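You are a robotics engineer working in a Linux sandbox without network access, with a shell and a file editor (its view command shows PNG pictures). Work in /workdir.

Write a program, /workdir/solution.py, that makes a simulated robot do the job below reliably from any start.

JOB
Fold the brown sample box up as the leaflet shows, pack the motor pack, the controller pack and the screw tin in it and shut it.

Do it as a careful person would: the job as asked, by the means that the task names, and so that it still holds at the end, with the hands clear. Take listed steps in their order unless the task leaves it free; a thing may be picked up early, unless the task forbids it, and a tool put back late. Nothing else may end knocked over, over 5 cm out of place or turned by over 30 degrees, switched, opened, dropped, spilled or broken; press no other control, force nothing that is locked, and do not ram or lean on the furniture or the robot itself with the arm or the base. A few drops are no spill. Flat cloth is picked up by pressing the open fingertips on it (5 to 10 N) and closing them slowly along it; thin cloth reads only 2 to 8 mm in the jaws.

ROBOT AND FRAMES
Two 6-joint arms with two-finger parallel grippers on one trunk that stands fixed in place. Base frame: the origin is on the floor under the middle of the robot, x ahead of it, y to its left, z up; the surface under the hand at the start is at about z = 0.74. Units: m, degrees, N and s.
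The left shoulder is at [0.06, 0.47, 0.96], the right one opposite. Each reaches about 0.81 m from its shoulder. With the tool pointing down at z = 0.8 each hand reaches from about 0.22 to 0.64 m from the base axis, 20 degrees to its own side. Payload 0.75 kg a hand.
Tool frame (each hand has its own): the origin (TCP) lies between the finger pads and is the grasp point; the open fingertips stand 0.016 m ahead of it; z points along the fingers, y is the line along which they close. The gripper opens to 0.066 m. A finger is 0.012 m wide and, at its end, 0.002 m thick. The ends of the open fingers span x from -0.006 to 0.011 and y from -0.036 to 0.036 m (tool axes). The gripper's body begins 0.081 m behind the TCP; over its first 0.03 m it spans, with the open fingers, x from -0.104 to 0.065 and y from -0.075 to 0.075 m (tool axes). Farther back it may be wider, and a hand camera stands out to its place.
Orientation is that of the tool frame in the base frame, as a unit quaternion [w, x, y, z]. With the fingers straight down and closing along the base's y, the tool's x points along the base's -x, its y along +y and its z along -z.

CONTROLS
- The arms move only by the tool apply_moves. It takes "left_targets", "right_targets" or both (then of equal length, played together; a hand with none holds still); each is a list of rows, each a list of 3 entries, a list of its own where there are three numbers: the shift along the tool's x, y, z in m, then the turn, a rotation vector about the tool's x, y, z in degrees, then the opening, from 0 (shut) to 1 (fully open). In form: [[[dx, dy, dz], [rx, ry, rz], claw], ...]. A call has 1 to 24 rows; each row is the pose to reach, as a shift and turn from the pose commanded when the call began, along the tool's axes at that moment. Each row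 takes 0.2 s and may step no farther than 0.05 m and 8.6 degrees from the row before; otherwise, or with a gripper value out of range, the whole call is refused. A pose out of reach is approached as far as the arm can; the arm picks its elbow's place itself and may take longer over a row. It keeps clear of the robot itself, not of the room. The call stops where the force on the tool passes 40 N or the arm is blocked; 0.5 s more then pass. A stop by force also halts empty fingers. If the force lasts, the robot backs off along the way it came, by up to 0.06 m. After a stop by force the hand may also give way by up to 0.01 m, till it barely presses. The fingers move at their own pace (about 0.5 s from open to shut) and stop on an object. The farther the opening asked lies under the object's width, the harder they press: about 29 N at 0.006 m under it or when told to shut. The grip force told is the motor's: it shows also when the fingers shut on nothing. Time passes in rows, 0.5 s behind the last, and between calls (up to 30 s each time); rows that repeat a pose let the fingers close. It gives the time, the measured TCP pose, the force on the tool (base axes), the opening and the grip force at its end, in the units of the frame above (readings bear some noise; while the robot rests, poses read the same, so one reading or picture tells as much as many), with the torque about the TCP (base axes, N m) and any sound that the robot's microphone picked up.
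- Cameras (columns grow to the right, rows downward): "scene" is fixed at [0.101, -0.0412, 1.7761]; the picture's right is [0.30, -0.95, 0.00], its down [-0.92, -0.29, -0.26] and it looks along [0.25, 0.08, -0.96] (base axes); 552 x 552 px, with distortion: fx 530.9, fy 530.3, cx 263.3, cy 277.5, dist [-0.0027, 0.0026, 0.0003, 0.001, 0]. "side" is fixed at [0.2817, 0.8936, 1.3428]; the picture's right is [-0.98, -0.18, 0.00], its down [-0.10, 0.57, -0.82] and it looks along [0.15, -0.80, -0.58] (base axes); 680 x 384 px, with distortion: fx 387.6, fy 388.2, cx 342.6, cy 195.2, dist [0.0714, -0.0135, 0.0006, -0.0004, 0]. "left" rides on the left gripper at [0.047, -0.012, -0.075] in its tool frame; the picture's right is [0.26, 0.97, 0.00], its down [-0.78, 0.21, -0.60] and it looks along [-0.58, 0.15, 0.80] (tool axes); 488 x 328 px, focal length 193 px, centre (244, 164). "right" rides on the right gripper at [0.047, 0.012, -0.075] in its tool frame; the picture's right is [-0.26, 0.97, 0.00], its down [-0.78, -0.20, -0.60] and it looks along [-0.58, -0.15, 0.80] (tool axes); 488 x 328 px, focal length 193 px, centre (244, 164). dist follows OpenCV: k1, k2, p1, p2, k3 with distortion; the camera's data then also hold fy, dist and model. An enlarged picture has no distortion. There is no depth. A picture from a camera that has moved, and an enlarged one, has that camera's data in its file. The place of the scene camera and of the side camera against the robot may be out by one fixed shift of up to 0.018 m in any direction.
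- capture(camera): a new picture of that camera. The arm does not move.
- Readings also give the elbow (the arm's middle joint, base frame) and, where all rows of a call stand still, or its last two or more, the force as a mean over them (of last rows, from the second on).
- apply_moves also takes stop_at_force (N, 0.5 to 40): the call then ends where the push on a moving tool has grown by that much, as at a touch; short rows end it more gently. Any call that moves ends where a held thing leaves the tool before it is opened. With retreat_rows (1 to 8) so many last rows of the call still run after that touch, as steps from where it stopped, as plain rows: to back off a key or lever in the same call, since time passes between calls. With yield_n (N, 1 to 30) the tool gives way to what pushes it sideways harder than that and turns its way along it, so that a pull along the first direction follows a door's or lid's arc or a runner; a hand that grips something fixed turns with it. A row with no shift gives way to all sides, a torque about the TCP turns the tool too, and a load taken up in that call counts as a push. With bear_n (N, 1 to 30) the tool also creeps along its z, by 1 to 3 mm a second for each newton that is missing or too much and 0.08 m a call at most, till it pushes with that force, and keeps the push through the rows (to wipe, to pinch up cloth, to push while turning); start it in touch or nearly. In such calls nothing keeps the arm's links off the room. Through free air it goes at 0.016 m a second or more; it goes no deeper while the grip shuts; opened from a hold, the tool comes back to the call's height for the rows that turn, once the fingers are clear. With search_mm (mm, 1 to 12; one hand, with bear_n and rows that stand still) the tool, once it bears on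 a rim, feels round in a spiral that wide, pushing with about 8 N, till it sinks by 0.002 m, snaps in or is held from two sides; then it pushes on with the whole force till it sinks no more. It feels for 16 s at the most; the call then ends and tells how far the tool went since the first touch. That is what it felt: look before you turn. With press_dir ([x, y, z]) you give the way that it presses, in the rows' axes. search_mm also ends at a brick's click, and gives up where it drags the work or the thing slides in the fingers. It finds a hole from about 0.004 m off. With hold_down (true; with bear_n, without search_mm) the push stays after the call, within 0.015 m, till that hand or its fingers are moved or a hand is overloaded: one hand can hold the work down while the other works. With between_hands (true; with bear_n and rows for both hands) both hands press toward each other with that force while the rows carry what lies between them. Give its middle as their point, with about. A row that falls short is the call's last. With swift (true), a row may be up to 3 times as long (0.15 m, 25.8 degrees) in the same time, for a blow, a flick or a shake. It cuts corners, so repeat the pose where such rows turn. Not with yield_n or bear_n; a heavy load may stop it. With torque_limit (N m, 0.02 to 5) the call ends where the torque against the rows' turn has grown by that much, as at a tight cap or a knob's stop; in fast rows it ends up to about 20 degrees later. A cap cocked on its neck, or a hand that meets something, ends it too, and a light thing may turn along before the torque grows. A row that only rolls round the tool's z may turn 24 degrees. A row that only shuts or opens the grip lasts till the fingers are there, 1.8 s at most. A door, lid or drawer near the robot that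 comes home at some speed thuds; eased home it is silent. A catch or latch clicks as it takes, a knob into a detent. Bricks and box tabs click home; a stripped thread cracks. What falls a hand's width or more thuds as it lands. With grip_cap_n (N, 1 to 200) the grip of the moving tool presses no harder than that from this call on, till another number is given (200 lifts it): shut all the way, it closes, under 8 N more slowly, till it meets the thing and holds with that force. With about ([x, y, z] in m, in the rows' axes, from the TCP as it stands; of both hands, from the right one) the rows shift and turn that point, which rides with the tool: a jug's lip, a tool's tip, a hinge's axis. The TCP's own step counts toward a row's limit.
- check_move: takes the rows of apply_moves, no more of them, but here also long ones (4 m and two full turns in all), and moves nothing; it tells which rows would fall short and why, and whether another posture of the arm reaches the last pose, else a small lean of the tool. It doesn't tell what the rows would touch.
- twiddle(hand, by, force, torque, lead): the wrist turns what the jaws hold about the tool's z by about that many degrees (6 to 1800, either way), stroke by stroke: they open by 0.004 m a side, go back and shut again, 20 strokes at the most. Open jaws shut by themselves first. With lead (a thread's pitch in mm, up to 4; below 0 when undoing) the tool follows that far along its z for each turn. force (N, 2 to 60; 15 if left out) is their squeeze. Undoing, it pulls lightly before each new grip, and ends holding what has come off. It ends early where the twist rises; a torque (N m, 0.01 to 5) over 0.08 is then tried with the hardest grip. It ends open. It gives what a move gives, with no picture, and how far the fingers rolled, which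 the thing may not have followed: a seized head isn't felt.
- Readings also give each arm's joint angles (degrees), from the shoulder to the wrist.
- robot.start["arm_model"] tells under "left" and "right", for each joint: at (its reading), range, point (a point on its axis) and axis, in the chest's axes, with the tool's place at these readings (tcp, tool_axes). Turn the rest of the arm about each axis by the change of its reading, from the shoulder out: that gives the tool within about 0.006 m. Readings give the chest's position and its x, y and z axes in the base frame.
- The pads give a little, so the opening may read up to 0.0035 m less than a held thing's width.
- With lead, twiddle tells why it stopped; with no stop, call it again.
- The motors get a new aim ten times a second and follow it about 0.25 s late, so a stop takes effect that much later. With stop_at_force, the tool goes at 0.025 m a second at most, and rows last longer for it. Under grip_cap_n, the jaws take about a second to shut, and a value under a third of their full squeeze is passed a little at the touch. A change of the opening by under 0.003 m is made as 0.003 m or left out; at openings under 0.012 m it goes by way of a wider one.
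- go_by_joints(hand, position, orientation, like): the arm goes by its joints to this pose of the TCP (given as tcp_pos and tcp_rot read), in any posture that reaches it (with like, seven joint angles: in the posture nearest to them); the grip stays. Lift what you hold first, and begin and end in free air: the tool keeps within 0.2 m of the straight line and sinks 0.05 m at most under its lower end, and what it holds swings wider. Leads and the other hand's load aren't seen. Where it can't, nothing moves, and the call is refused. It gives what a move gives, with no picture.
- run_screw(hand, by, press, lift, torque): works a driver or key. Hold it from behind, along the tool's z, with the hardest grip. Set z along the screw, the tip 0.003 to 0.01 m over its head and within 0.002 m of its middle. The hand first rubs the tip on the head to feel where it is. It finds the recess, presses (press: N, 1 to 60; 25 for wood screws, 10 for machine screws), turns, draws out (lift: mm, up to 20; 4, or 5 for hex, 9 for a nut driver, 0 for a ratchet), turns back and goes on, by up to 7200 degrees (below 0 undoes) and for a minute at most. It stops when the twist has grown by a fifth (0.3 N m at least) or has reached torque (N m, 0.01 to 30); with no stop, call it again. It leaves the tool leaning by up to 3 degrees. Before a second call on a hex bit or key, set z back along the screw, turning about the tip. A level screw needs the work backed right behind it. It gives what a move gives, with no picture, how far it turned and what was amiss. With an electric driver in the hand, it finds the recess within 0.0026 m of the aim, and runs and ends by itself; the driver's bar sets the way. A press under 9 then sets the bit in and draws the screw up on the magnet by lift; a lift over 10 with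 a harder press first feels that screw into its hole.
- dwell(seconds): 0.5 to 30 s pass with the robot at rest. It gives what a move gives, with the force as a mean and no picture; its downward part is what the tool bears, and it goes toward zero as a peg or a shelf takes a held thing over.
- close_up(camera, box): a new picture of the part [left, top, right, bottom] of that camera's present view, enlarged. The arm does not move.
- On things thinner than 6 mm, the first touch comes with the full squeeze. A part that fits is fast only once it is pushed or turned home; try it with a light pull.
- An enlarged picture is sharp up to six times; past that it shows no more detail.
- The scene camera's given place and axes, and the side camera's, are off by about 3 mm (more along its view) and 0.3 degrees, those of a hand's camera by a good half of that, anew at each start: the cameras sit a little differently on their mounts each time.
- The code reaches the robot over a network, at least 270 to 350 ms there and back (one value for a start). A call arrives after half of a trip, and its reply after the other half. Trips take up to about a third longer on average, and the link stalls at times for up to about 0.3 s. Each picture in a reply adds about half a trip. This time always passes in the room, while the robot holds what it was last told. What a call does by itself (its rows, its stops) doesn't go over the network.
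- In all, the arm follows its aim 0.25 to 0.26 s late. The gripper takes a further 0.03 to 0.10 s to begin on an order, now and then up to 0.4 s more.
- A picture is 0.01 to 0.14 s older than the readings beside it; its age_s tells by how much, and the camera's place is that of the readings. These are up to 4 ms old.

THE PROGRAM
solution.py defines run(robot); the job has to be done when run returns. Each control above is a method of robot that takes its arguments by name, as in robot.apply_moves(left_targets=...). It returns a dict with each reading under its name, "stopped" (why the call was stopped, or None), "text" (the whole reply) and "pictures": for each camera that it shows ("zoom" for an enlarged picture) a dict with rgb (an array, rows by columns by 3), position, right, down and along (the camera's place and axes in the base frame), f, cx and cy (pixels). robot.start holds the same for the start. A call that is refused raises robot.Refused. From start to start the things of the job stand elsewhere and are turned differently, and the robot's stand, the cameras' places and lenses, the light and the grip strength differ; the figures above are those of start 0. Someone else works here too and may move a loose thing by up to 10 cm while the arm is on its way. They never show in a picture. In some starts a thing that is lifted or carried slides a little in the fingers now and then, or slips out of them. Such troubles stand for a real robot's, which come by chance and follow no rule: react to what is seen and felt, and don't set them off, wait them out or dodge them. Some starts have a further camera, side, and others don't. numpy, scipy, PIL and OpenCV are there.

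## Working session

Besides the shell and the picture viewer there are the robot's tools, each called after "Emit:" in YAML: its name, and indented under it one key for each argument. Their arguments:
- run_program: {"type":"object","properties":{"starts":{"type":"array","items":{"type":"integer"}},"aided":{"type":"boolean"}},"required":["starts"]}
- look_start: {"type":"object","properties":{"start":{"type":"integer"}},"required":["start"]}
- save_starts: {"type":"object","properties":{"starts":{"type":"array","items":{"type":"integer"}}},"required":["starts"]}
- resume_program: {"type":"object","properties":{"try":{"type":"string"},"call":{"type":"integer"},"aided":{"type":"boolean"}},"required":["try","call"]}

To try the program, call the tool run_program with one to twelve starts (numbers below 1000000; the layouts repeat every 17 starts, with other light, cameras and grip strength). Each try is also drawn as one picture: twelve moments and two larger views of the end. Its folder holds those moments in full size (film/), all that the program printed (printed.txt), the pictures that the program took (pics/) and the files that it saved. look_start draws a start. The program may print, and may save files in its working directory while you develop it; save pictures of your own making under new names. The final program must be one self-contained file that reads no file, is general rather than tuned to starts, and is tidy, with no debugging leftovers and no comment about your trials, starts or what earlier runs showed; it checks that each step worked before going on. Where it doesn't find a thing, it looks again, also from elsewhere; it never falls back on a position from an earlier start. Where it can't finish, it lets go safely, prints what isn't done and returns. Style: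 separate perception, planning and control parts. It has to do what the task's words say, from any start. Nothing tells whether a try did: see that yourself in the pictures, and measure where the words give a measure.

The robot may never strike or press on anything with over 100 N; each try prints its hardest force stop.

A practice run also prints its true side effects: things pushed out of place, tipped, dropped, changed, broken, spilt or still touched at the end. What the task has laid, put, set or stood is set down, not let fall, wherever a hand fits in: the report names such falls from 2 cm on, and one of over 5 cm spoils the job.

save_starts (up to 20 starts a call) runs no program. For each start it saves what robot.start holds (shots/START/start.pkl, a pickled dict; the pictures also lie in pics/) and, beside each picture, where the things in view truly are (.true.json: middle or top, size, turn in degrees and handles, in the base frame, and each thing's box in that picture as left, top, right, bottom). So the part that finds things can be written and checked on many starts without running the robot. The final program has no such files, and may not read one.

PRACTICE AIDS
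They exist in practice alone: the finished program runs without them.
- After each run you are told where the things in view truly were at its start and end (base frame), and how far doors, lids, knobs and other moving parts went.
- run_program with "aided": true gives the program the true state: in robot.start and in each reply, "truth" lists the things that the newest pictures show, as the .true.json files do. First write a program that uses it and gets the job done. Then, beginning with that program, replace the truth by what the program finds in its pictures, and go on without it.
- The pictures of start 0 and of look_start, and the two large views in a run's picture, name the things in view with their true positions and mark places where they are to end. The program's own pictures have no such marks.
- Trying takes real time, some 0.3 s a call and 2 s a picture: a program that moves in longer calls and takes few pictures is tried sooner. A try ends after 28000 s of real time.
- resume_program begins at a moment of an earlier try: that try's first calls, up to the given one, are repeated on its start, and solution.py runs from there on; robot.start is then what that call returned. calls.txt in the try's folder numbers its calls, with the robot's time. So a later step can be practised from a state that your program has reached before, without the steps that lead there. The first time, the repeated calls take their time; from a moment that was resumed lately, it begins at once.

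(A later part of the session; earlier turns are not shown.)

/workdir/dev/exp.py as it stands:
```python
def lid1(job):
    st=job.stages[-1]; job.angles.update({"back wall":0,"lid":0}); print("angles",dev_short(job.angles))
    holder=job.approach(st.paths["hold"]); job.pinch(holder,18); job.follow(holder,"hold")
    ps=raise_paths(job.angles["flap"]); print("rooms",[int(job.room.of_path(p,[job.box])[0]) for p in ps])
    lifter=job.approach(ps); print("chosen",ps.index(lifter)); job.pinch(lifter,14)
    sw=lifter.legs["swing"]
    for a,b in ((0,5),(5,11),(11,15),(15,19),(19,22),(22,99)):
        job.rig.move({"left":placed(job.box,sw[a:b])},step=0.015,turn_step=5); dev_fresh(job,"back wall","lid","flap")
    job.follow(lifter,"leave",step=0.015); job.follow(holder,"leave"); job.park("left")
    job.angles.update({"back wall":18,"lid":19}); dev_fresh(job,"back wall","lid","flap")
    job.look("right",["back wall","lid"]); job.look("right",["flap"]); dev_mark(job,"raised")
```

```bash
cd /workdir; cat src/4_planner*; cat build.py; cat dev/devblock.py
```

```text
# =============================================================================
# Planning: where the box and the things are to lie, and how the hands get there
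# =============================================================================

# A stage of the job: the paths that it needs (one of each list), and the angles that it leaves.
Stage = namedtuple("Stage", "name paths angles")


def plan_stages():
    def ears(hand, end, sign):
        return {f"{side} {end} ear": ear_paths(hand, SIDES[side], sign) for side in SIDES}

    return [
        Stage("far side", {"fold": astride_paths("left", "far side", 0.02, 0.0493, 44)}, {"far side": 75}),
        Stage("near side", {"fold": astride_paths("left", "near side", -0.02, 0.0493, 44)}, {"near side": 75}),
        Stage("back ears", {"hold": hold_paths("right", -0.11), **ears("left", "back", 1)},
              {"far back ear": 75, "near back ear": 75}),
        Stage("front ears", {"hold": hold_paths("left", 0.15), **ears("right", "front", -1)},
              {"far front ear": 75, "near front ear": 75}),
        Stage("front wall", {"fold": astride_paths("right", "inner wall", 0, 0.046, 40),
                             "hold": [side_grip_path("left", -1, 0.03, 25, spin, 10) for spin in (90, -90)],
                             "roll": roll_paths(), "seat": seat_paths()},
              {"front wall": 89, "wall top": 86, "inner wall": 94, "far side": 90, "near side": 90,
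               "far front ear": 90, "near front ear": 90}),
        Stage("ears tucked", {"hold": top_press_paths(), **{f"{side} back ear": tuck_paths(SIDES[side])
                                                            for side in SIDES}},
              {"far back ear": 88, "near back ear": 88}),
        Stage("near wing", {"fold": astride_paths("left", "near wing", -0.013, 0.0395, 44)}, {"near wing": 93}),
        Stage("far wing", {"fold": astride_paths("left", "far wing", 0.013, 0.0395, 44)}, {"far wing": 93}),
        Stage("flap", {"fold": astride_paths("left", "flap", 0, 0.0406, 35)}, {"flap": 45}),
        Stage("packing", {name: slot_paths(name) for name in ITEMS}, {}),
        Stage("lid", {"hold": front_grip_paths(), "raise": raise_paths(), "push": lid_push_paths(),
                      "guide": flap_push_paths()}, {"back wall": 90, "lid": 90, "flap": 90}),
    ]


def box_points(place, angles, cell=0.02):
    return thinned(BoxModel(place, angles).from_flat(RIMS.panel, RIMS.point), cell)


def item_points(name, place):
    rim = item_rim(name)[0]
    return place.to_base(np.vstack([rim, rim * (0.5, 0.5, 1), rim * (1, 1, 0.4)]))


def spread(places, points):
    """Points given in a thing's own frame, for each of the places (rows of x, y, yaw)."""
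    origins = np.insert(places[:, :2], 2, TABLE, 1)
    return points @ np.swapaxes(rot_z(places[:, 2]), 1, 2) + origins[:, None]


def passage(start, goal, step=0.02):
    count = int(start.distance(goal) / step) + 2
    return [start.toward(goal, share) for share in np.linspace(0, 1, count)]


class Room:
    """Tells how much room paths leave to the arms' limits and the fixed things.

    Room is in mm; a degree left to a joint counts for two.
    """

    def __init__(self, linkages, table, leaflet):
        self.linkages, self.table, self.leaflet = linkages, table, leaflet

    def clearance(self, points):
        stand = np.maximum(points[..., 0] - STAND_FRONT, points[..., 2] - STAND_TOP)
        return np.minimum(stand + 0.01, self.leaflet.clearance(points)) / MM

    def of_path(self, path, places):
        places = np.array(places, float).reshape(-1, 3)
        joints, spare = self.linkages[path.hand].solve(spread(places, path.positions),
                                                       rot_z(places[:, 2])[:, None] @ path.turns)
        wraps = (np.abs(np.diff(joints, axis=1)) > 120).any((1, 2))
        room = np.where(wraps, -50, 2 * spare.min(1))
        hopeful = room > -20
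        swept = spread(places[hopeful], path.swept)
        on_table = self.table.depth(swept[:, path.swept[:, 2] < 0.008]).min(1, initial=1) / MM + 15
        room[hopeful] = np.minimum.reduce([room[hopeful], self.clearance(swept).min(1), on_table])
        return room

    def of_box(self, angles, places):
        points = spread(np.array(places), box_points(Place(0, 0, 0), angles) - TABLE * UP)
        tall = points[:, points[0, :, 2] > STAND_UNDER - 0.005]
        base = spread(np.array(places), np.insert(PANELS["base"].outline, 2, 0, 1))
        return np.minimum.reduce([self.leaflet.clearance(points).min(1) / MM + 5,
                                  self.clearance(tall).min(1, initial=99), self.table.depth(base).min(1) / MM + 15])

    def choose(self, paths, places):
        """The first path that has good room at all the places, else the one with the most."""
        rooms = [self.of_path(path, places).min() - 0.5 * k for k, path in enumerate(paths)]
        best = int(np.argmax(np.minimum(rooms, 16)))
        if rooms[best] + 0.5 * best < 0:
            raise Trouble("no hand has room to work there")
        return paths[best]


class BoxPlanner:
    """Chooses where the box lies in each stage, with as few moves as the room allows."""

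    MOVE = 1.5
    BEST = Place(0.39, 0.02, -5)

    def __init__(self, room, stages):
        self.room, self.stages = room, stages
        self.shapes = [{}]
        for stage in stages:
            self.shapes.append(self.shapes[-1] | stage.angles)
        self.drags, self.carries = drag_paths(), {side: carry_paths(side) for side in SIDES}
        self.spots = np.array(list(product(np.arange(0.35, 0.481, 0.01), np.arange(-0.1, 0.29, 0.02))))
        self.grid = np.array([(*spot, yaw) for spot in self.spots for yaw in range(-25, 21, 5)])
        self.least = np.zeros(len(stages) + 1)
        self.grid_costs = self.costs(self.grid, 0, learn=True)

    def stage_room(self, index, places):
        room = self.room.of_box(self.shapes[index], places)
        for paths in self.stages[index].paths.values():
            best = np.full(len(places), -99.0)
            for k, path in enumerate(paths):
                open_ = (room > 0) & (best < 25)
                if open_.any():
                    best[open_] = np.maximum(best[open_], self.room.of_path(path, places[open_]) - k // 2)
            room = np.minimum(room, best)
        return room

    def costs(self, places, first, learn=False):
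        """For each stage from `first` on: the cost of the rest of the job, begun at the places."""
        odd = np.linalg.norm((places - self.BEST) * (1, 0.6, 0.002), axis=1)
        costs, ahead = {}, np.zeros(len(places))
        for index in range(len(self.stages) - 1, first - 1, -1):
            room = self.stage_room(index, places)
            own = (np.maximum(22 - room, 0) / 12)**2 + odd + np.where(room < 3, 50, 0)
            costs[index] = ahead = own + np.minimum(ahead, self.least[index + 1] + self.MOVE)
            if learn:
                self.least[index] = ahead.min()
        return costs

    def movers(self, index):
        """The paths by which the box can be moved before a stage."""
        raised_sides = [side for side in ("near", "far") if f"{side} side" in self.shapes[index]]
        return [path for side in raised_sides for path in self.carries[side]] or self.drags

    def next_place(self, index, place):
        """Where to do a stage, and the path by which to move the box there (None to stay)."""
        staying = self.costs(np.array([place]), index)[index][0]
        if index == 0:
            places = np.insert(self.spots, 2, place.yaw, 1)
            costs = self.costs(places, 0)[0]
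        else:
            places, costs = self.grid, self.grid_costs[index]
        costs = costs + self.MOVE + 2 * np.hypot(*(places[:, :2] - place[:2]).T)
        for k in np.argsort(costs)[:60]:
            if costs[k] >= staying:
                break
            steps = passage(place, Place(*places[k]))
            room = self.room.of_box(self.shapes[index], steps)
            if room.min() >= min(room[0] - 1, 8):
                try:
                    return steps[-1], self.room.choose(self.movers(index), steps)
                except Trouble:
                    continue
        return place, None

    def needed_area(self, index, place, last):
        """Low points that the box and the hands sweep from one stage to another."""
        points = []
        for k in range(index, last + 1):
            goal = self.next_place(k, place)[0]
            points += [box_points(step, self.shapes[k]) for step in passage(place, goal, 0.03)]
            place = goal
            if self.stages[k].name != "packing":
                points += [place.to_base(paths[0].swept) for paths in self.stages[k].paths.values()]
        points = np.vstack(points)
        return thinned(points[points[:, 2] < TABLE + 0.04, :2], 0.01)


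# One move of a thing: the path, and its frame's places on the way.
Transfer = namedtuple("Transfer", "path steps")


class ItemPlanner:
    """Plans how a thing gets into its slot, or out of the way."""

    def __init__(self, room):
        self.room = room
        self.spots = np.array(list(product(np.arange(0.25, 0.66, 0.015), np.arange(-0.45, 0.15, 0.015))))
        self.spots = self.spots[room.table.depth(self.spots) > 0.045]
        self.spots = self.spots[room.leaflet.clearance(np.insert(self.spots, 2, TABLE, 1)) > 0.06]

    def clear_of(self, path, places, obstacles):
        """The room of a path, counting the loose things round it, too."""
        places = np.array(places).reshape(-1, 3)
        gaps = obstacles.query(spread(places, path.swept), distance_upper_bound=0.03)[0].min(1)
        return np.minimum(self.room.of_path(path, places), 2 * gaps / MM - 10)

    def grasps(self, name, place, obstacles, tilts):
        """(cost, path, place of the path's frame) for the grasps that there is room for."""
        starts = [place._replace(yaw=place.yaw + spin) for spin in range(0, 360, ITEMS[name].period)]
        for hand, tilt in product(HANDS, tilts):
            path = grasp_path(hand, tilt)
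            for start, room in zip(starts, self.clear_of(path, starts, obstacles)):
                if room > 4:
                    yield abs(tilt) / 20 + max(20 - room, 0) / 8 + (hand == "left"), path, start

    def first_possible(self, options):
        for _, path, start, goal in sorted(options, key=lambda option: option[0])[:80]:
            turn = wrap(goal.yaw - start.yaw)
            for yaw in (turn, turn - 360 * np.sign(turn)):
                steps = passage(start, goal._replace(yaw=start.yaw + yaw))
                poses = np.array(steps)
                joints = self.room.linkages[path.hand].solve(
                    spread(poses, path.positions), rot_z(poses[:, 2])[:, None] @ path.turns)[0]
                if self.room.of_path(path, steps).min() > 2 and np.abs(np.diff(joints, axis=0)).max() < 60:
                    return Transfer(path, steps)
        return None

    def into_box(self, name, place, box, obstacles):
        slot = box.to_base((*SLOTS[name], 0))
        goals = [Place(*slot[:2], box.yaw + spin) for spin in (90, -90)]
        return self.first_possible([
            (cost + abs(wrap(goal.yaw - start.yaw)) / 120 + max(20 - room, 0) / 8, path, start, goal)
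            for cost, path, start in self.grasps(name, place, obstacles, (0, 10, -10, 20, -20))
            for goal, room in zip(goals, self.room.of_path(path, goals)) if room > 3])

    def spot_costs(self, name, place, area, others):
        """Prefers near spots that are outside the area and easy for the right hand."""
        shoulder = self.room.linkages["right"].shoulder[:2]
        free = cKDTree(area).query(self.spots)[0] - item_radius(name)
        apart = np.min([np.hypot(*(self.spots - other[:2]).T) for other in others] + [free * 0 + 1], 0)
        return (np.where(free < 0.012, 20, 0) + 60 * np.maximum(0.035 - free, 0)
                + np.where(apart < 0.075, 99, 0) + 30 * np.maximum(0.11 - apart, 0)
                + 30 * np.maximum(np.hypot(*(self.spots - shoulder).T) - 0.57, 0)
                + 30 * np.maximum(0.3 - self.spots[:, 0], 0) + 2 * np.hypot(*(self.spots - place[:2]).T))

    def aside(self, name, place, area, others, box_area, obstacles):
        """A grasp that takes a thing out of an area, or at least to an easier spot."""
        costs = self.spot_costs(name, place, area, others)
        costs[cKDTree(box_area).query(self.spots)[0] < item_radius(name) + 0.01] = 99
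        order = np.argsort(costs)
        order = order[costs[order] < 90]
        options, best = [], {}
        for cost, path, start in self.grasps(name, place, obstacles, (0, 10, -10, 20, -20, 35, -35)):
            if cost < best.get(path, (99,))[0]:
                best[path] = cost, start
        for path, (cost, start) in best.items():
            for turn in (0, 45, -45, 90, -90):
                goals = np.insert(self.spots[order], 2, start.yaw + turn, 1)
                for k in np.flatnonzero(self.room.of_path(path, goals) > 10)[:3]:
                    if self.clear_of(path, goals[k], obstacles)[0] > 4:
                        options.append((cost + costs[order[k]] + abs(turn) / 120, path, start, Place(*goals[k])))
        return self.first_possible(options)

    def nudge(self, name, place, area, obstacles):
        """Slides a thing that no hand can grasp toward the right hand's easy reach."""
        free, options = cKDTree(area), []
        for heading, length in product(range(0, 360, 20), (0.04, 0.07, 0.1)):
            goal = Place(place.x + length * cos(heading), place.y + length * sin(heading), place.yaw)
            outlines = np.array([step.to_base(item_rim(name)[0])[:, :2] for step in passage(place, goal, 0.01)])
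            gaps = free.query(outlines)[0].min(1)
            if gaps[1:].min() > min(gaps[0] - 0.002, 0.008) and self.room.table.depth(vec(*goal)) > 0.03:
                cost = 30 * (max(0.3 - goal.x, 0) + max(np.hypot(goal.x - 0.06, goal.y + 0.47) - 0.55, 0)) + length
                options.append((cost, goal))
        moves = []
        for hand, tilt in product(HANDS, (0, 20, 35, -20, -35)):
            path = nudge_path(hand, tilt, ITEMS[name].height)
            starts = [place._replace(yaw=yaw) for yaw in range(0, 360, 20)]
            for start, room in zip(starts, self.clear_of(path, starts, obstacles)):
                moves += [(cost + abs(tilt) / 60 + max(20 - room, 0) / 8, path, start, goal._replace(yaw=start.yaw))
                          for cost, goal in sorted(options)[:4] if room > 4]
        return self.first_possible(moves)


def plan_route(linkage, start, goal, clearance):
    """Ways from one pose to another through free air, with the wrist turning as its joints allow.

    `clearance` gives the room in mm that points have.
    """
    ends = [linkage.solve(w.position, w.turn)[0] for w in (start, goal)]
    count = int(max(np.abs(ends[1] - ends[0]).max() / 10, np.linalg.norm(goal.position - start.position) / 0.03)) + 2
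    shares = np.linspace(0, 1, count)[:, None]
    by_joints, turns = linkage.pose(ends[0] + shares * (ends[1] - ends[0]))
    claws = np.interp(shares[:, 0], (0, 1), (start.claw, goal.claw))
    bulge = np.minimum(3 * np.minimum(shares, 1 - shares), 1)
    best = (-np.inf, None)
    for rise, back, line in product((0, 0.03, 0.06, 0.1, 0.15), (0, 0.06, 0.12), (True, False)):
        positions = start.position + shares * (goal.position - start.position) if line else by_joints
        positions = positions + bulge * vec(-back, 0, 0) + rise * UP
        joints, spare = linkage.solve(positions, turns)
        if spare[1:-1].min(initial=9) < 1 or np.abs(np.diff(joints, axis=0)).max() > 45:
            continue
        room = clearance(np.array([gripper_points(*pose) for pose in zip(positions, turns, claws)])).min(1)
        if rise and min(spare[0], spare[-1]) < 1:
            continue
        score = min(room.min(), 20) - 30 * rise - 20 * back - (not line)
        if score > best[0]:
            best = (score, [Way(*pose, np.zeros(3), goal.at) for pose in zip(positions, turns, claws)])
        if room.min() >= 20:
            break
    if best[0] < -8:
        raise Trouble("no free route for the hand")
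    return best[1] + [goal]


import glob,sys,json
s=''.join(open(f).read() for f in sorted(glob.glob('/workdir/src/[0-9]*.py')))
if sys.argv[1:2]==['final']:
    s=''.join(l for l in s.splitlines(True) if not l.rstrip().endswith('# DEV'))
else:
    s+=open('/workdir/dev/devblock.py').read().replace('DEVCFG = {}','DEVCFG = dict(%s)'%','.join(sys.argv[1:]))
compile(s,'solution.py','exec'); open('/workdir/solution.py','w').write(s); print(len(s.splitlines()),'lines')

# ---- development block (stripped from the final program)
import pickle as _pk, time as _tm, traceback as _tb, sys as _sys
DEVCFG = {}
D = dict(n=0, truth={}, pics=0, looks=[], t0=_tm.time(), job=None)
TRUE_NAMES = {n: n.replace("far", "right").replace("near", "left").replace(" wing", " lid wing").replace("flap", "lid flap") for n in PANELS}
_log = open("log.txt", "w")
np.set_printoptions(precision=4, suppress=True, linewidth=220)
_print = print
def print(*a):
    dev_note(*a)
    if not str(a[0]).startswith(("calib", "items")): _print(*[str(x)[:150] for x in a])
def dev_note(*a):
    _print(D["n"], *[round(float(x), 4) if isinstance(x, (float, np.floating)) else x for x in a], file=_log, flush=True)
def dev_take(reply):
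    for t in reply.get("truth") or []:
        D["truth"][t["name"].replace("brown sample box", "").strip() or "box"] = dict(t, n=D["n"])
def dev_call(rig, name, reply):
    D["n"] += 1; dev_take(reply)
    if name in ("capture", "close_up"): D["pics"] += 1
def dev_true():
    return {n: D["truth"][t]["now"] for n, t in TRUE_NAMES.items() if t in D["truth"] and "now" in D["truth"][t]}
def dev_short(a, ref=None):
    nm = lambda k: {"lid": "lid", "flap": "flap", "far wing": "fw_", "near wing": "nw_"}.get(k) or "".join(w[0] for w in k.split()).upper()
    return " ".join(f"{nm(k)}={v:.0f}" for k, v in a.items() if (abs(v) > .9 if ref is None else abs(v - ref.get(k, 0)) > 1.5))
def dev_moved(rig, parts, stopped):
    f = _sys._getframe(2); names = []
    while f and len(names) < 2:
        if f.f_code.co_name not in ("move", "follow", "both"): names.append(f.f_code.co_name)
        elif f.f_code.co_name == "follow": names.append("+".join(f.f_locals["legs"]))
        elif f.f_code.co_name == "both": names.append(str(f.f_locals["left"]))
        f = f.f_back
    a = dev_true(); b = D["truth"].get("box", {})
    s = " | ".join(f"{h[0]} lag {(rig.lag(h) * 1000).round().astype(int)} F {np.round(rig.readings[h + '_wrist_force']).astype(int)} op {rig.opening(h) * 1000:.1f}/{rig.readings[h + '_grasp_force']:.0f}" for h in parts)
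    heard = [l for l in rig.readings["text"].splitlines() if "heard" in l]
    dev_note("/".join(names[::-1]), s, dev_short(a, D.get("shown", {})), *heard, *(["STOP " + stopped] if stopped else []))
    D["shown"] = {k: (v if abs(v - D.get("shown", {}).get(k, 0)) > 1.5 else D.get("shown", {}).get(k, 0)) for k, v in a.items()}
def dev_angles(job):
    D["prior"] = (tuple(job.box), dict(job.angles))
    if DEVCFG.get("true_angles"): job.angles.update(dev_true())
def dev_looked(job, views, fit, creases):
    b = D["truth"].get("box"); e = ""
    if b: e = f"vs true {((np.array(fit.place[:2]) - b['centre'][:2]) * 1000).round(1)} {fit.place.yaw - b['yaw']:.1f} tilt {b.get('tilt')}"
    dev_note("LOOK", np.round(fit.place, 3), e, f"{fit.matched}/{fit.expected}", "hand", (fit.errors[1:] * 1000).round(1).ravel(), [(c, round(job.angles[c]), dev_true().get(c)) for c in creases])
    D["looks"].append(dict(n=D["n"], pics=D["pics"], stage=job.done, cams=[(v[0].position, v[0].axes, v[0].white, v[0].focal, v[0].centre) for v in views], prior=D["prior"], creases=list(creases), true=dev_true(), age={n: D["n"] - D["truth"][t]["n"] for n, t in TRUE_NAMES.items() if t in D["truth"]}, box=b, place=tuple(fit.place),
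                           hands={h: tuple(job.rig.arms[h].aim()[:3]) for h in HANDS}, joints={h: job.rig.read_joints(h) for h in HANDS}, items={k: tuple(v) for k, v in job.items.items()}))
    _pk.dump(D["looks"], open("looks.pkl", "wb"))
def dev_items(job):
    dev_note("ITEMS", [(n[:3], np.round(p, 3), ((np.array(p[:2]) - D["truth"][n]["centre"][:2]) * 1000).round() if n in D["truth"] else None) for n, p in job.items.items()])
class _P(_pk.Pickler):
    def reducer_override(self, o):
        if isinstance(o, type) and globals().get(o.__name__) is o and o.__name__ not in ("cKDTree", "Rotation"): return eval, (f"__import__('builtins')._DEVG['{o.__name__}']",)
        return NotImplemented
def dev_checkpoint(job):
    dev_note("STAGE", job.stages[job.done].name, "clock", job.rig.readings["clock"], "real", round(_tm.time() - D["t0"]), "cpu", round(_tm.process_time()))
    keep = dict(arms=job.rig.arms, err=job.eyes.scene_error, whites=job.eyes.whites, scene=job.eyes.scene_data, readings={k: v for k, v in job.rig.readings.items() if k != "pictures"}, table=job.room.table, leaflet=job.room.leaflet,
                own={k: v for k, v in vars(job).items() if k not in ("rig", "eyes", "stages", "room", "box_planner", "item_planner")}, truth=D["truth"], n=D["n"])
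    _P(open(f"check{job.done}.pkl", "wb")).dump(keep)
    if job.done >= DEVCFG.get("until", 99): raise Trouble("dev stop")
def dev_mark(job, name):
    dev_note("MARK", name)
    _P(open(f"mark_{name}.pkl", "wb")).dump(dict(arms=job.rig.arms, readings={k: v for k, v in job.rig.readings.items() if k != "pictures"},
        own={k: v for k, v in vars(job).items() if k not in ("rig", "eyes", "stages", "room", "box_planner", "item_planner")}, truth=D["truth"], n=D["n"]))
def dev_start(job, robot):
    import builtins; builtins._DEVG = globals()
    dev_take(robot.start)
    if "resume" in DEVCFG:
        import os, glob
        st = os.getcwd().rsplit("_start", 1)[1].split("_")[0]
        k = _pk.load(open(glob.glob("/workdir/runs/%03d*_start%s/check%d.pkl" % (DEVCFG["resume"][0], st, DEVCFG["resume"][1]))[0], "rb"))
        job.rig.arms, job.eyes.scene_error, job.eyes.whites, job.eyes.scene_data = k["arms"], k["err"], k["whites"], k["scene"]
        job.rig.readings = k["readings"]; vars(job).update(k["own"]); D["truth"] = k["truth"]; D["n"] = k["n"]
        job.room = Room({h: a.linkage for h, a in job.rig.arms.items()}, k["table"], k["leaflet"])
        job.box_planner, job.item_planner = BoxPlanner(job.room, job.stages), ItemPlanner(job.room)
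    if "at" in DEVCFG:
        k = _pk.load(open(DEVCFG["at"], "rb")); job.rig.arms = k["arms"]; job.rig.readings = k["readings"]; vars(job).update(k["own"]); D["truth"] = k["truth"]; D["n"] = k["n"]
    if "exp" in DEVCFG:
        exec(open("/workdir/dev/exp.py").read(), globals()); globals()[DEVCFG["exp"]](job); job.done = 99
    return job
def dev_fresh(job, *names):
    for n in names:
        if D["truth"].get(TRUE_NAMES[n], {}).get("n") != D["n"]:
            a = job.angles | dev_true(); m = BoxModel(job.box, a); c = m.panel_corners()[m.NAMES.index(n)].mean(0)
            job.eyes.close_up(c[None], 0.03)
    dev_note("TRUE", [(n, dev_true().get(n), D["n"] - D["truth"].get(TRUE_NAMES[n], {}).get("n", 0)) for n in names], "tilt", D["truth"]["box"].get("tilt"))
    return dev_true()
def dev_end(job):
    print("END", job.done, dev_short(dev_true()), f"clock {job.rig.readings['clock']:.0f} real {_tm.time() - D['t0']:.0f} cpu {_tm.process_time():.0f}")
_run = run
def run(robot):
    if "resume" in DEVCFG:
        robot.start = dict(_pk.load(open("/workdir/shots/0/start.pkl", "rb")), **{k: v for k, v in robot.start.items() if k != "pictures"})
    try: _run(robot)
    except Exception:
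        dev_note(_tb.format_exc()); _print(_tb.format_exc()[-400:])
```

```bash
cd /workdir; cat src/2_perception*
```

```text
# =============================================================================
# Perception
# =============================================================================


class Picture:
    """A picture with its camera. Colours are relative to the table's."""

    def __init__(self, data, white=None):
        self.position = vec(*data["position"])
        self.axes = np.array([data["right"], data["down"], data["along"]], float)
        self.focal = vec(data["f"], data.get("fy", data["f"]))
        self.centre = vec(data["cx"], data["cy"])
        self.distortion = data.get("dist")
        self.size = vec(*data["rgb"].shape[1::-1])
        colour = cv2.GaussianBlur(data["rgb"].astype(np.float32), (0, 0), 0.7)
        self.white = self.table_colour(colour) if white is None else white
        self.colour = colour / self.white.astype(np.float32)
        self.light = self.colour.mean(2)
        self.warmth = (self.colour[..., 0] - self.colour[..., 2]) / (3 * self.light + 0.1)

    def table_colour(self, colour):
        """The usual colour of what is bright and not brown in the working area."""
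        x, y = np.meshgrid(np.arange(0.24, 0.56, 0.005), np.arange(-0.3, 0.5, 0.005))
        seen = self.sample(colour, np.stack([x, y, np.full_like(x, TABLE)], -1)).reshape(-1, 3)
        light = seen.sum(1)
        plain = (light > 0) & (seen[:, 0] - seen[:, 2] < 0.08 * light)
        if plain.sum() < 30:
            return np.full(3, np.percentile(colour, 90))
        return np.median(seen[plain & (light >= 0.75 * np.percentile(light[plain], 90))], 0)

    def moved(self, error):
        """The same picture, with its camera shifted and turned (radians) by `error`."""
        picture = copy(self)
        picture.position = self.position + error[:3]
        picture.axes = self.axes @ Rotation.from_rotvec(error[3:]).as_matrix().T
        return picture

    def project(self, points):
        """Pixel positions; points behind the camera land far outside."""
        local = (points - self.position) @ self.axes.T
        x, y = np.moveaxis(local[..., :2] / np.maximum(local[..., 2:], 1e-6), -1, 0).clip(-80, 80)
        if self.distortion is not None:
            k1, k2, p1, p2, k3 = self.distortion
            r = np.minimum(x * x + y * y, 1.5)
            gain = 1 + r * (k1 + r * (k2 + r * k3))
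            x, y = (x * gain + 2 * p1 * x * y + p2 * (r + 2 * x * x),
                    y * gain + 2 * p2 * x * y + p1 * (r + 2 * y * y))
        return np.stack([x, y], -1) * self.focal + self.centre

    def hull_of(self, corners):
        """The outline of a convex body, in sixteenths of a pixel; what is behind the camera is cut off."""
        depth = (corners - self.position) @ self.axes[2] - 0.005
        points = [corners[depth > 0]]
        for corner, behind in zip(corners[depth <= 0], depth[depth <= 0]):
            points.append(corner + (points[0] - corner) * (behind / (behind - depth[depth > 0]))[:, None])
        pixels = np.round(16 * (self.project(np.vstack(points)) - 0.5)).astype(np.int32)
        return cv2.convexHull(pixels) if len(pixels) else np.full((1, 1, 2), -99, np.int32)

    def sample(self, image, points):
        """Values of an image where the points show; zero outside."""
        pixels = (self.project(points) - 0.5).astype(np.float32)
        grid = pixels.reshape(-1, pixels.shape[-2], 2)
        values = cv2.remap(image, grid, None, cv2.INTER_LINEAR)
        return values.reshape(pixels.shape[:-1] + image.shape[2:])

    def pixel_size(self, points):
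        return np.abs((points - self.position) @ self.axes[2]) / self.focal[0]

    def shows(self, points, border=4):
        """Whether points lie within the picture and are not behind the robot's stand."""
        pixels = self.project(points)
        inside = ((pixels > border) & (pixels < self.size - border)).all(-1)
        for height in (STAND_UNDER, STAND_TOP):
            share = (height - points[..., 2]) / (self.position[2] - points[..., 2] + 1e-9)
            crossing = points[..., 0] + share * (self.position[0] - points[..., 0])
            inside &= (crossing > STAND_FRONT) | (share > 1) | (share < 0)
        return inside

    def is_card(self):
        return (self.warmth > 0.1) & (self.light > 0.22)

    def is_table(self):
        return (np.abs(self.warmth + 0.015) < 0.033) & (self.light > 0.66)

    def card_evidence(self):
        plain = (self.warmth < 0.06) & (self.light > 0.55)
        return self.is_card().astype(np.float32) - plain

    def cut_evidence(self, pixel_size):
        """Up to 1 on the thin dark lines and dashes by which the card's cut edges show."""
        disc = cv2.getStructuringElement(cv2.MORPH_ELLIPSE, (max(5, int(0.006 / pixel_size) | 1),) * 2)
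        around = cv2.morphologyEx(self.light, cv2.MORPH_CLOSE, disc)
        depth = (1 - self.light / np.maximum(around, 0.05)) * cv2.dilate(self.is_card().astype(np.uint8), disc)
        return cv2.GaussianBlur(np.clip(5 * depth - 0.3, 0, 1), (0, 0), 0.001 / pixel_size)


class TopView:
    """A grid on a level plane: rows run along the base's y, columns along its x."""

    def __init__(self, x_range, y_range, step, height=TABLE):
        self.corner, self.step = vec(x_range[0], y_range[0]), step
        x, y = np.meshgrid(np.arange(*x_range, step), np.arange(*y_range, step))
        self.points = np.stack([x, y, np.full_like(x, height)], -1)

    @classmethod
    def around(cls, place, half, step, height=TABLE):
        return cls((place.x - half, place.x + half), (place.y - half, place.y + half), step, height)

    def fill(self, polygons):
        """A mask of the convex hulls of the given sets of points."""
        mask = np.zeros(self.points.shape[:2], np.uint8)
        for polygon in polygons:
            cells = np.round(16 * (polygon[:, :2] - self.corner) / self.step).astype(np.int32)
            cv2.fillConvexPoly(mask, cv2.convexHull(cells), 1, shift=4)
        return mask

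    def match(self, image, pattern):
        """How well a square pattern fits with its middle on each cell."""
        scores = cv2.filter2D(image, -1, pattern, borderType=cv2.BORDER_CONSTANT)
        return scores / np.abs(pattern).sum()

    def best_place(self, evidence, shapes, yaws, radius, allowed=None, ignored=()):
        """Where shapes lie best on positive evidence with negative evidence round them."""
        cells = int(radius / self.step)
        frame = TopView.around(Place(0, 0, 0), (cells + 0.25) * self.step, self.step)
        frame.corner = np.full(2, -cells * self.step)
        band = np.ones((2 * int(0.012 / self.step) + 1,) * 2, np.uint8)
        best = (-1, None)
        for yaw in yaws:
            turn = rot_z(yaw)[:2, :2].T
            inside = frame.fill([shape @ turn for shape in shapes])
            inside = cv2.morphologyEx(inside, cv2.MORPH_CLOSE, np.ones((3, 3), np.uint8))
            pattern = 2.0 * inside - cv2.erode(inside, band) - cv2.dilate(inside, band)
            pattern *= 1 - frame.fill([shape @ turn for shape in ignored])
            scores = self.match(evidence, pattern.astype(np.float32))
            if allowed is not None:
                scores[~allowed] = -1
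            cell = np.unravel_index(scores.argmax(), scores.shape)
            if scores[cell] > best[0]:
                best = (scores[cell], Place(*self.points[cell][:2], yaw))
        return best


def cast_on_table(picture, points, height=TABLE):
    """Where the camera sees the points against a level plane."""
    share = (picture.position[2] - height) / np.maximum(picture.position[2] - points[:, 2:], 0.02)
    return picture.position + share * (points - picture.position)


# ----------------------------------------------------------------- the room

class Leaflet(Place):
    """The middle of the leaflet's foot; it leans back along its own x."""

    WIDTH, HEIGHT, LEAN, DEPTH = 0.425, 0.28, 27, 0.17

    def corners(self):
        back = self.HEIGHT * np.tan(np.radians(self.LEAN))
        return self.to_base([(x, side * self.WIDTH / 2, z) for side in (1, -1)
                             for x, z in ((0, 0), (back, self.HEIGHT), (self.DEPTH, 0))])

    def clearance(self, points):
        x, y, z = np.moveaxis(self.to_own(points), -1, 0)
        gaps = np.stack([z * sin(self.LEAN) - x * cos(self.LEAN), np.abs(y) - self.WIDTH / 2,
                         z - self.HEIGHT])
        return np.linalg.norm(np.maximum(gaps, 0), axis=0) + np.minimum(gaps.max(0), 0)


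def find_leaflet(picture):
    view = TopView((0.3, 0.95), (-0.45, 0.8), 0.0025)
    cream = (picture.warmth > 0.02) & (picture.warmth < 0.08) & (picture.light > 0.8)
    evidence = picture.sample(cream.astype(np.float32) - picture.is_table(), view.points)

    def strip(front, back, half):
        return np.array([(front, -half), (back, -half), (back, half), (front, half)])

    def search(yaws):
        return view.best_place(evidence, [strip(0, 0.06, Leaflet.WIDTH / 2)], yaws, 0.25,
                               ignored=[strip(0.025, 0.1, 0.3)])

    score, place = search(search(np.arange(-48, 49, 3))[1].yaw + np.arange(-2, 2.1, 0.5))
    return Leaflet(*place) if score > 0.4 else None


class TableTop:
    """The part of the table that pictures show, as a convex polygon."""

    def __init__(self, pictures):
        view = TopView((0.1, 0.9), (-0.7, 0.8), 0.004)
        mask = np.zeros(view.points.shape[:2], bool)
        for picture in pictures:
            steep = unit(picture.position - view.points)[..., 2] > 0.65
            mask |= steep & (picture.sample(picture.is_table().astype(np.float32), view.points) > 0.5)
        mask = cv2.morphologyEx(mask.astype(np.uint8), cv2.MORPH_OPEN, np.ones((5, 5), np.uint8))
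        _, labels, stats, _ = cv2.connectedComponentsWithStats(mask)
        large = 1 + np.flatnonzero(stats[1:, cv2.CC_STAT_AREA] > 0.1 * stats[1:, cv2.CC_STAT_AREA].max())
        hull = cv2.convexHull(view.points[np.isin(labels, large)][:, :2].astype(np.float32))
        corners = cv2.approxPolyDP(hull, 0.005, True)[:, 0].astype(float)
        along = unit(np.roll(corners, -1, 0) - corners)
        self.inward = np.c_[-along[:, 1], along[:, 0]]
        self.offsets = dot(self.inward, corners)

    def depth(self, points):
        """How far inside the polygon the points lie."""
        return (points[..., :2] @ self.inward.T - self.offsets).min(-1)


# ------------------------------------------------------------------ the box

class BoxModel:
    """The panels of the box at a place, folded by the given angles."""

    NAMES = list(PANELS)
    CORNERS = max(len(panel.outline) for panel in PANELS.values())

    def __init__(self, place, angles):
        self.place, self.angles = place, angles
        frames = panel_frames(place, angles)
        self.turns = np.array([frames[name][0] for name in self.NAMES])
        self.shifts = np.array([frames[name][1] for name in self.NAMES])

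    def from_flat(self, panel, points):
        return apply(self.turns[panel], points) + self.shifts[panel]

    def panel_corners(self):
        return [self.from_flat(index, corners) for index, corners in enumerate(RIMS.corners)]

    def silhouette(self, picture, panels):
        """A mask of the chosen panels in a picture."""
        mask = np.zeros(picture.light.shape, np.uint8)
        for index in np.flatnonzero(panels):
            cv2.fillConvexPoly(mask, picture.hull_of(self.from_flat(index, RIMS.corners[index])), 1, shift=4)
        return mask

    def cut_edges(self, picture, panels):
        """Points on the chosen panels' cut edges that show, and how squarely they face the camera."""
        chosen = panels[RIMS.panel] & RIMS.is_free
        points = self.from_flat(RIMS.panel[chosen], RIMS.point[chosen])
        facing = dot(apply(self.turns[RIMS.panel[chosen]], RIMS.out[chosen]), unit(picture.position - points))
        keep = facing > 0.1
        keep[keep] = self.in_sight(picture, points[keep])
        return points[keep], facing[keep]

    def in_sight(self, picture, points):
        distance = np.linalg.norm(points - picture.position, axis=1)
        return picture.shows(points) & (self.first_hit(picture.position, points)[1] > distance - 0.003)

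    def first_hit(self, eye, targets):
        """The panel that each ray from the eye meets first (-1: none), and how far away."""
        rays = np.einsum("pji,nj->npi", self.turns, unit(targets - eye))
        eyes = np.einsum("pji,pj->pi", self.turns, eye - self.shifts)
        nearest = np.full(rays.shape[:2], np.inf)
        for face in (0, CARD):
            far = (face - eyes[:, 2]) / np.where(rays[..., 2] == 0, 1e-9, rays[..., 2])
            flat = eyes[:, :2] + far[..., None] * rays[..., :2]
            outside = (np.einsum("npi,pki->npk", flat, RIMS.normals) > RIMS.offsets).any(-1)
            nearest = np.minimum(nearest, np.where(outside | (far < 0), np.inf, far))
        return np.where(np.isfinite(nearest.min(1)), nearest.argmin(1), -1), nearest.min(1)

    def crease_motion(self, name, panels, points):
        """How points on the given panels move when a crease folds on by one radian."""
        index = self.NAMES.index(name)
        axis = self.turns[index] @ crease_axis(PANELS[name])
        moved = np.cross(axis, points - self.from_flat(index, PANELS[name].hinge))
        return moved * RIMS.hangs_on[panels, index][:, None]


class Rims:
    """The edges of the flat panels: as half planes, and as points with outward directions."""

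    def __init__(self, spacing=0.004):
        names = BoxModel.NAMES
        self.normals = np.zeros((len(names), BoxModel.CORNERS, 2))
        self.offsets = np.ones((len(names), BoxModel.CORNERS))
        self.hangs_on = np.eye(len(names), dtype=bool)
        rows = []
        for index, panel in enumerate(PANELS.values()):
            if panel.parent:
                self.hangs_on[index] |= self.hangs_on[names.index(panel.parent)]
            for side, (a, b) in enumerate(zip(panel.outline, np.roll(panel.outline, -1, 0))):
                length, along = np.linalg.norm(b - a), unit(b - a)
                out = vec(along[1], -along[0])
                self.normals[index, side], self.offsets[index, side] = out, out @ a
                if length > 0.009:
                    spots = np.linspace(0.003, length - 0.003, int(length / spacing))
                    rows += [(index, *(a + s * along), CARD / 2, *out, 0) for s in spots]
        rows = np.array(rows)
        self.panel, self.point, self.out = rows[:, 0].astype(int), rows[:, 1:4], rows[:, 4:]
        self.corners = [np.vstack([np.insert(panel.outline, 2, z, 1) for z in (0, CARD)]) for panel in PANELS.values()]
        beyond = np.einsum("ni,pki->npk", (self.point + 0.004 * self.out)[:, :2], self.normals) - self.offsets
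        self.is_free = (beyond > 0).any(2).all(1)

    def hanging_on(self, creases):
        """For each panel, whether one of the creases moves it."""
        return self.hangs_on[:, [BoxModel.NAMES.index(name) for name in creases]].any(1)


RIMS = Rims()
< truncated lines 300-343 >
...t creases and the cameras' errors to pictures.

    `views` holds pictures, each with the usual shift and turn (radians) of its camera.
    What hangs on the `unknown` creases is left out.
    """
    creases = [name for name, angle in angles.items() if angle > 5]
    own = 3 + len(creases)
    sigma = np.r_[place_sigma, place_sigma, place_sigma / 0.15, np.full(len(creases), 0.04),
                  np.repeat([view[1:] for view in views], 3)]
    state = np.zeros(len(sigma))

    def current():
        turned = {name: angles[name] + np.degrees(state[3 + k]) for k, name in enumerate(creases)}
        return Place(place.x + state[0], place.y + state[1], place.yaw + np.degrees(state[2])), angles | turned

    for reach in reaches:
        model = BoxModel(*current())
        rows, offsets, sigmas, expected = [], [], [], 0
        for k, view in enumerate(views):
            columns = slice(own + 6 * k, own + 6 * k + 6)
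            picture = view[0].moved(state[columns])
            edges = outline_edges(picture, model, reach, RIMS.hanging_on(unknown))
            row = np.zeros((len(edges.offset), len(state)))
            row[:, :2] = edges.normal[:, :2]
            row[:, 2] = np.cross(edges.point - model.place.origin, edges.normal)[:, 2]
            for column, name in enumerate(creases, 3):
                row[:, column] = dot(model.crease_motion(name, edges.panel, edges.point), edges.normal)
            row[:, columns] = -np.c_[edges.normal, np.cross(edges.point - picture.position, edges.normal)]
            rows, offsets, sigmas = rows + [row], offsets + [edges.offset], sigmas + [edges.sigma]
            expected += edges.expected
        rows, offsets, sigmas = np.vstack(rows), np.concatenate(offsets), np.concatenate(sigmas)
        change = np.zeros(len(state))
        for width in np.geomspace(reach / 2, reach / 8, 6):
            # Neighbouring points of an edge err alike, so each counts only in part.
            scale = np.hypot(sigmas, width)
            weights = 0.2 / scale**2 / (1 + ((offsets - rows @ change) / scale)**2)**2
            information = rows.T @ (rows * weights[:, None])
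            change = np.linalg.solve(information + np.diag(sigma**-2.0),
                                     rows.T @ (weights * offsets) - state / sigma**2)
        state += change
    matched = (np.abs(offsets - rows @ change) < 0.0005 + 1.5 * sigmas).sum()
    return Fit(*current(), state[own:].reshape(-1, 6), information, matched, expected)


class CreaseGauge:
    """Rates angles for some creases by what one picture shows of the panels that hang on them."""

    CUT_WORTH = 40

    def __init__(self, picture, model, creases):
        self.picture, self.moving = picture, RIMS.hanging_on(creases)
        corners = np.vstack([points for points, moves in zip(model.panel_corners(), self.moving) if moves])
        size = max(np.linalg.norm(corners.mean(0) - picture.position), 0.1) / picture.focal[0]
        self.card = picture.card_evidence() * (1 - model.silhouette(picture, ~self.moving)) * (size / MM)**2
        self.cuts = picture.cut_evidence(size) - 0.15 * (picture.light > 0.4).astype(np.float32)
        fixed = ~self.moving[RIMS.panel]
        rims = model.from_flat(RIMS.panel[fixed], RIMS.point[fixed])
        for x, y in picture.project(rims[model.in_sight(picture, rims)]):
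            cv2.circle(self.cuts, (int(x), int(y)), int(0.0028 / size), 0, -1)

    def rating(self, model):
        """In square mm of card that lies where the model has it; a cut edge counts as a strip."""
        points, facing = model.cut_edges(self.picture, self.moving)
        cuts = self.picture.sample(self.cuts, points) @ np.minimum(2 * facing, 1) if len(points) else 0
        return cv2.sumElems(self.card * model.silhouette(self.picture, self.moving))[0] + self.CUT_WORTH * cuts


def measure_creases(pictures, place, angles, ranges):
    """The angles, each within its range, that fit the pictures best. Unseen creases keep theirs."""
    gauges = [CreaseGauge(picture, BoxModel(place, angles), ranges) for picture in pictures]

    def rating(values):
        model = BoxModel(place, angles | dict(zip(ranges, values)))
        doubt = sum(min(abs(value - angles[name]), 30) for name, value in zip(ranges, values))
        return sum(gauge.rating(model) for gauge in gauges) - 3 * doubt

    step = 2.0 * 2**len(ranges) - 1
    best = max(product(*(np.arange(low, high + 1, step) for low, high in ranges.values())), key=rating)
    while step > 0.8:
        step /= 2
        best = max(product(*([value - step, value, value + step] for value in best)), key=rating)
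    return dict(zip(ranges, best))


def search_box(picture, place, angles, distance, turn, step=0.004):
    """Looks for the box within `distance` and `turn` of a place, by its shape alone."""
    model = BoxModel(place, angles)
    shapes = [place.to_own(cast_on_table(picture, corners))[:, :2] for corners in model.panel_corners()]
    radius = np.linalg.norm(np.vstack(shapes), axis=1).max() + 0.02
    view = TopView.around(place, distance + radius, step)
    evidence = picture.sample(picture.card_evidence(), view.points)
    allowed = np.linalg.norm(view.points - place.origin, axis=-1) < distance
    yaws = place.yaw + np.arange(-turn, turn + 1, 3)
    return view.best_place(evidence, shapes, yaws, radius, allowed)


def calibrate(scene_pictures, hand_views, misalignments, place):
    """Finds the errors of the scene camera and of both arms from pictures of the flat blank.

    `hand_views` holds (hand, joint angles, picture). Sets the terms of the
    misalignments; returns the blank's place, the scene camera's error and how
    many views of each hand were of use.
    """
    scene_sigma = vec(0.01, 0.01, 0.01, 0.005, 0.005, 0.005)
    place_sigma = vec(0.05, 0.05, 0.2)
    state = np.zeros(45)
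    for attempt in range(4):
        scene_error = state[3:9] * scene_sigma
        shift = state[:3] * place_sigma
        blank = Place(place.x + shift[0], place.y + shift[1], place.yaw + np.degrees(shift[2]))
        views = [(None, picture.moved(scene_error), slice(3, 9), np.diag(scene_sigma))
                 for picture in scene_pictures]
        for hand, joints, picture in hand_views:
            arm, first = misalignments[hand], 9 + 18 * HANDS.index(hand)
            picture = picture.moved(arm.camera_error(joints, picture.position))
            views.append((hand, picture, slice(first, first + 18), arm.camera_jacobian(joints, picture.position)))
        rows, values, used = [], [], dict.fromkeys((None,) + HANDS, 0)
        for hand, picture, columns, jacobian in views:
            measured = locate_camera(picture, blank, rough=hand is not None and attempt == 0)
            if measured is None:
                continue
            error, information = measured
            row = np.zeros((6, len(state)))
            row[:, columns] = jacobian
            row[:2, :2] = -np.eye(2) * place_sigma[:2]
            row[:, 2] = -np.r_[np.cross(UP, picture.position - blank.origin), UP] * place_sigma[2]
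            slack = vec(4e-4, 4e-4, 4e-4, 1.5e-3, 1.5e-3, 1.5e-3) if hand else np.full(6, 1e-4)
            whiten = np.linalg.inv(np.linalg.cholesky(np.linalg.inv(information) + np.diag(slack**2)))
            rows.append(whiten @ row)
            values.append(whiten @ error)
            used[hand] += 1
        if not rows:
            break
        rows, values, change = np.array(rows), np.array(values), np.zeros(len(state))
        for _ in range(8):
            weights = 1 / (1 + ((values - rows @ change)**2).mean(1) / 4)
            change = np.linalg.solve(np.einsum("v,vki,vkj->ij", weights, rows, rows) + np.eye(len(state)),
                                     np.einsum("v,vki,vk->i", weights, rows, values) - state)
        state += change
        print("calib", attempt, used, np.sqrt(((values - rows @ change)**2).mean(1)).round(1))  # DEV
        for k, hand in enumerate(HANDS):
            misalignments[hand].terms = state[9 + 18 * k:27 + 18 * k].copy()
    shift = state[:3] * place_sigma
    blank = Place(place.x + shift[0], place.y + shift[1], place.yaw + np.degrees(shift[2]))
    return blank, state[3:9] * scene_sigma, used


def locate_camera(picture, blank, rough):
    """The error of a camera's place against the flat blank, and how well it is known."""
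    start = np.zeros(6)
    if rough:
        seen = search_box(picture, blank, {}, 0.06, 9, step=0.005)[1]
        start[:3] = blank.to_base(seen.to_own(picture.position)) - picture.position
        start[5] = np.radians(blank.yaw - seen.yaw)
    reaches = (0.025, 0.018, 0.012) * rough + (0.012, 0.008, 0.005, 0.003, 0.002)
    fit = fit_box([(picture.moved(start), 0.02, 0.1)], blank, {}, place_sigma=1e-7, reaches=reaches)
    if fit.matched < max(30, 0.6 * fit.expected):
        return None
    turn = Rotation.from_rotvec(fit.errors[0, 3:]) * Rotation.from_rotvec(start[3:])
    prior = np.diag(np.repeat([0.02, 0.1], 3)**-2)
    return np.r_[start[:3] + fit.errors[0, :3], turn.as_rotvec()], fit.information[3:, 3:] + prior


# ---------------------------------------------------------------- the things

def edge_field(colour, blur):
    """Edge directions as doubled angles, with a length of about 1 on any clear edge."""
    colour = cv2.GaussianBlur(colour, (0, 0), blur)
    dx, dy = (cv2.Sobel(colour, -1, *order, scale=blur / 8) for order in ((1, 0), (0, 1)))
    field = np.dstack([(dx * dx - dy * dy).mean(2), (2 * dx * dy).mean(2)])
    return field / ((dx * dx + dy * dy).mean(2, keepdims=True) + 0.02**2)


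def doubled(directions):
    x, y = np.moveaxis(unit(directions), -1, 0)
    return np.stack([x * x - y * y, 2 * x * y], -1)


def rim_points(corners, height):
    """Points along a level polygon, and the outward directions there."""
    points, outs = [], []
    for a, b in zip(corners, np.roll(corners, -1, 0)):
        count = max(2, int(np.linalg.norm(b - a) / 0.005))
        points += [a + (b - a) * (k + 0.5) / count for k in range(count)]
        outs += [unit(vec(b[1] - a[1], a[0] - b[0]))] * count
    return np.insert(points, 2, height, 1), np.insert(outs, 2, 0, 1)


def item_rim(name):
    return rim_points(item_outline(name), ITEMS[name].height)


def fit_edges(picture, rim, outs, place, floor, span, turn, solid=True):
    """The best place near the given one for a rim, with the foot of a solid below it, and a score up to 1."""
    sharp = edge_field(picture.colour, 0.8)
    for step, turn_step in ((0.002, 7.5), (0.001, 2.5), (0.0005, 1)):
        field = cv2.GaussianBlur(sharp, (0, 0), max(0.3, 0.4 * step / picture.pixel_size(place.origin)))
        offsets = np.arange(-span, span + 1e-6, step)
        shifts = np.array([(x, y, floor) for x in offsets for y in offsets])
        best = (-1, place)
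        for yaw in place.yaw + turn_step * np.arange(-(turn // turn_step), turn // turn_step + 1):
            top, out = Place(place.x, place.y, yaw).to_base(rim), outs @ rot_z(yaw).T
            facing = solid & (dot(out, picture.position - top) > 0)
            points = np.vstack([top, top[facing] - rim[0, 2] * UP])
            along = np.cross(UP, np.vstack([out, out[facing]]))
            wanted = -doubled(picture.project(points + 0.001 * along) - picture.project(points))
            shown = picture.shows(points)
            agreement = dot(picture.sample(field, points + shifts[:, None]), wanted)
            scores = agreement[:, shown].sum(1) / max(shown.sum(), 0.75 * len(points))
            if scores.max() > best[0]:
                best = (scores.max(), Place(*(shifts[scores.argmax(), :2] + place[:2]), yaw))
        place, span, turn = best[1], step, min(turn, turn_step)
    return best


def colour_likeness(picture, name, place, floor):
    """From 0 to 1: the motor pack is mostly yellow, the controller pack blue and the tin neither."""
    top = np.vstack([item_rim(name)[0] * (size, size, 1) for size in (0.25, 0.5, 0.75)])
    red, green, blue = picture.sample(picture.colour, place.to_base(top) + floor * UP).T
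    total = red + green + blue + 0.1
    yellow, bluish = (2 * green - red - blue > 0.08 * total).mean(), (blue - red > 0.06 * total).mean()
    pale = ((np.abs(blue - red) < 0.08 * total) & (total > 2.4)).mean()
    return min(1, {"motor pack": yellow / 0.3, "controller pack": bluish / 0.25, "screw tin": pale / 0.2}[name])


TIN_LABEL = np.array([(1, 1), (-1, 1), (-1, -1), (1, -1)]) * vec(0.014, 0.01)


def fit_item(picture, name, place, floor=0.0, span=0.015, turn=180):
    """The best place for a thing near the given one, and a score up to 1."""
    turn = min(turn, ITEMS[name].period / 2) * (name != "screw tin")
    score, seen = fit_edges(picture, *item_rim(name), place, floor, span, turn)
    if name == "screw tin":
        # Bare metal can look just like the table; the label then shows where the tin is.
        label = rim_points(TIN_LABEL, ITEMS[name].height)
        by_label, labelled = fit_edges(picture, *label, place, floor, span, 90, solid=False)
        by_rim = fit_edges(picture, *item_rim(name), labelled, floor, 0.001, 0)[0]
        if 0.7 * by_label + 0.4 * by_rim > score:
            score, seen = 0.7 * by_label + 0.4 * by_rim, labelled._replace(yaw=place.yaw)
    return score * (0.5 + 0.5 * colour_likeness(picture, name, seen, floor)), seen


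def search_items(picture, names, table, covers):
    """Finds things anywhere on the table. `covers` are the corners of what else stands there."""
    view = TopView((0.15, 0.76), (-0.56, 0.5), 0.002, TABLE + 0.021)
    hidden = view.fill([cast_on_table(picture, corners, TABLE + 0.021) for corners in covers]) > 0
    field = edge_field(picture.sample(picture.colour, view.points), 1.2)
    field[hidden | ~picture.shows(view.points)] = 0
    barred = hidden | (table.depth(view.points) < -0.03)
    candidates = []
    for name in names:
        rim, outs = item_rim(name)
        scores = np.zeros(hidden.shape)
        for yaw in np.arange(0, ITEMS[name].period, 7.5):
            pattern = np.zeros((2, 49, 49), np.float32)
            column, row = np.round(rim @ rot_z(yaw).T / view.step + 24).astype(int).T[:2]
            pattern[:, row, column] = doubled((outs @ rot_z(yaw).T)[:, :2]).T / len(rim)
            scores = np.maximum(scores, sum(cv2.filter2D(field[..., k], -1, pattern[k]) for k in (0, 1)))
        scores[barred] = 0
        for _ in range(4):
            point = view.points[np.unravel_index(scores.argmax(), scores.shape)]
            if scores.max() > 0.25:
                candidates.append((*fit_item(picture, name, Place(*point[:2], 0)), name))
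            scores[np.linalg.norm(view.points - point, axis=-1) < 0.025] = 0
    found = {}
    print("items", [(n[:3], round(float(s), 2)) for s, p, n in candidates])  # DEV
    for score, place, name in sorted(candidates, reverse=True):
        if name not in found and all(place.distance(other, 0) > 0.038 for _, other in found.values()):
            found[name] = score, place
    return found
```

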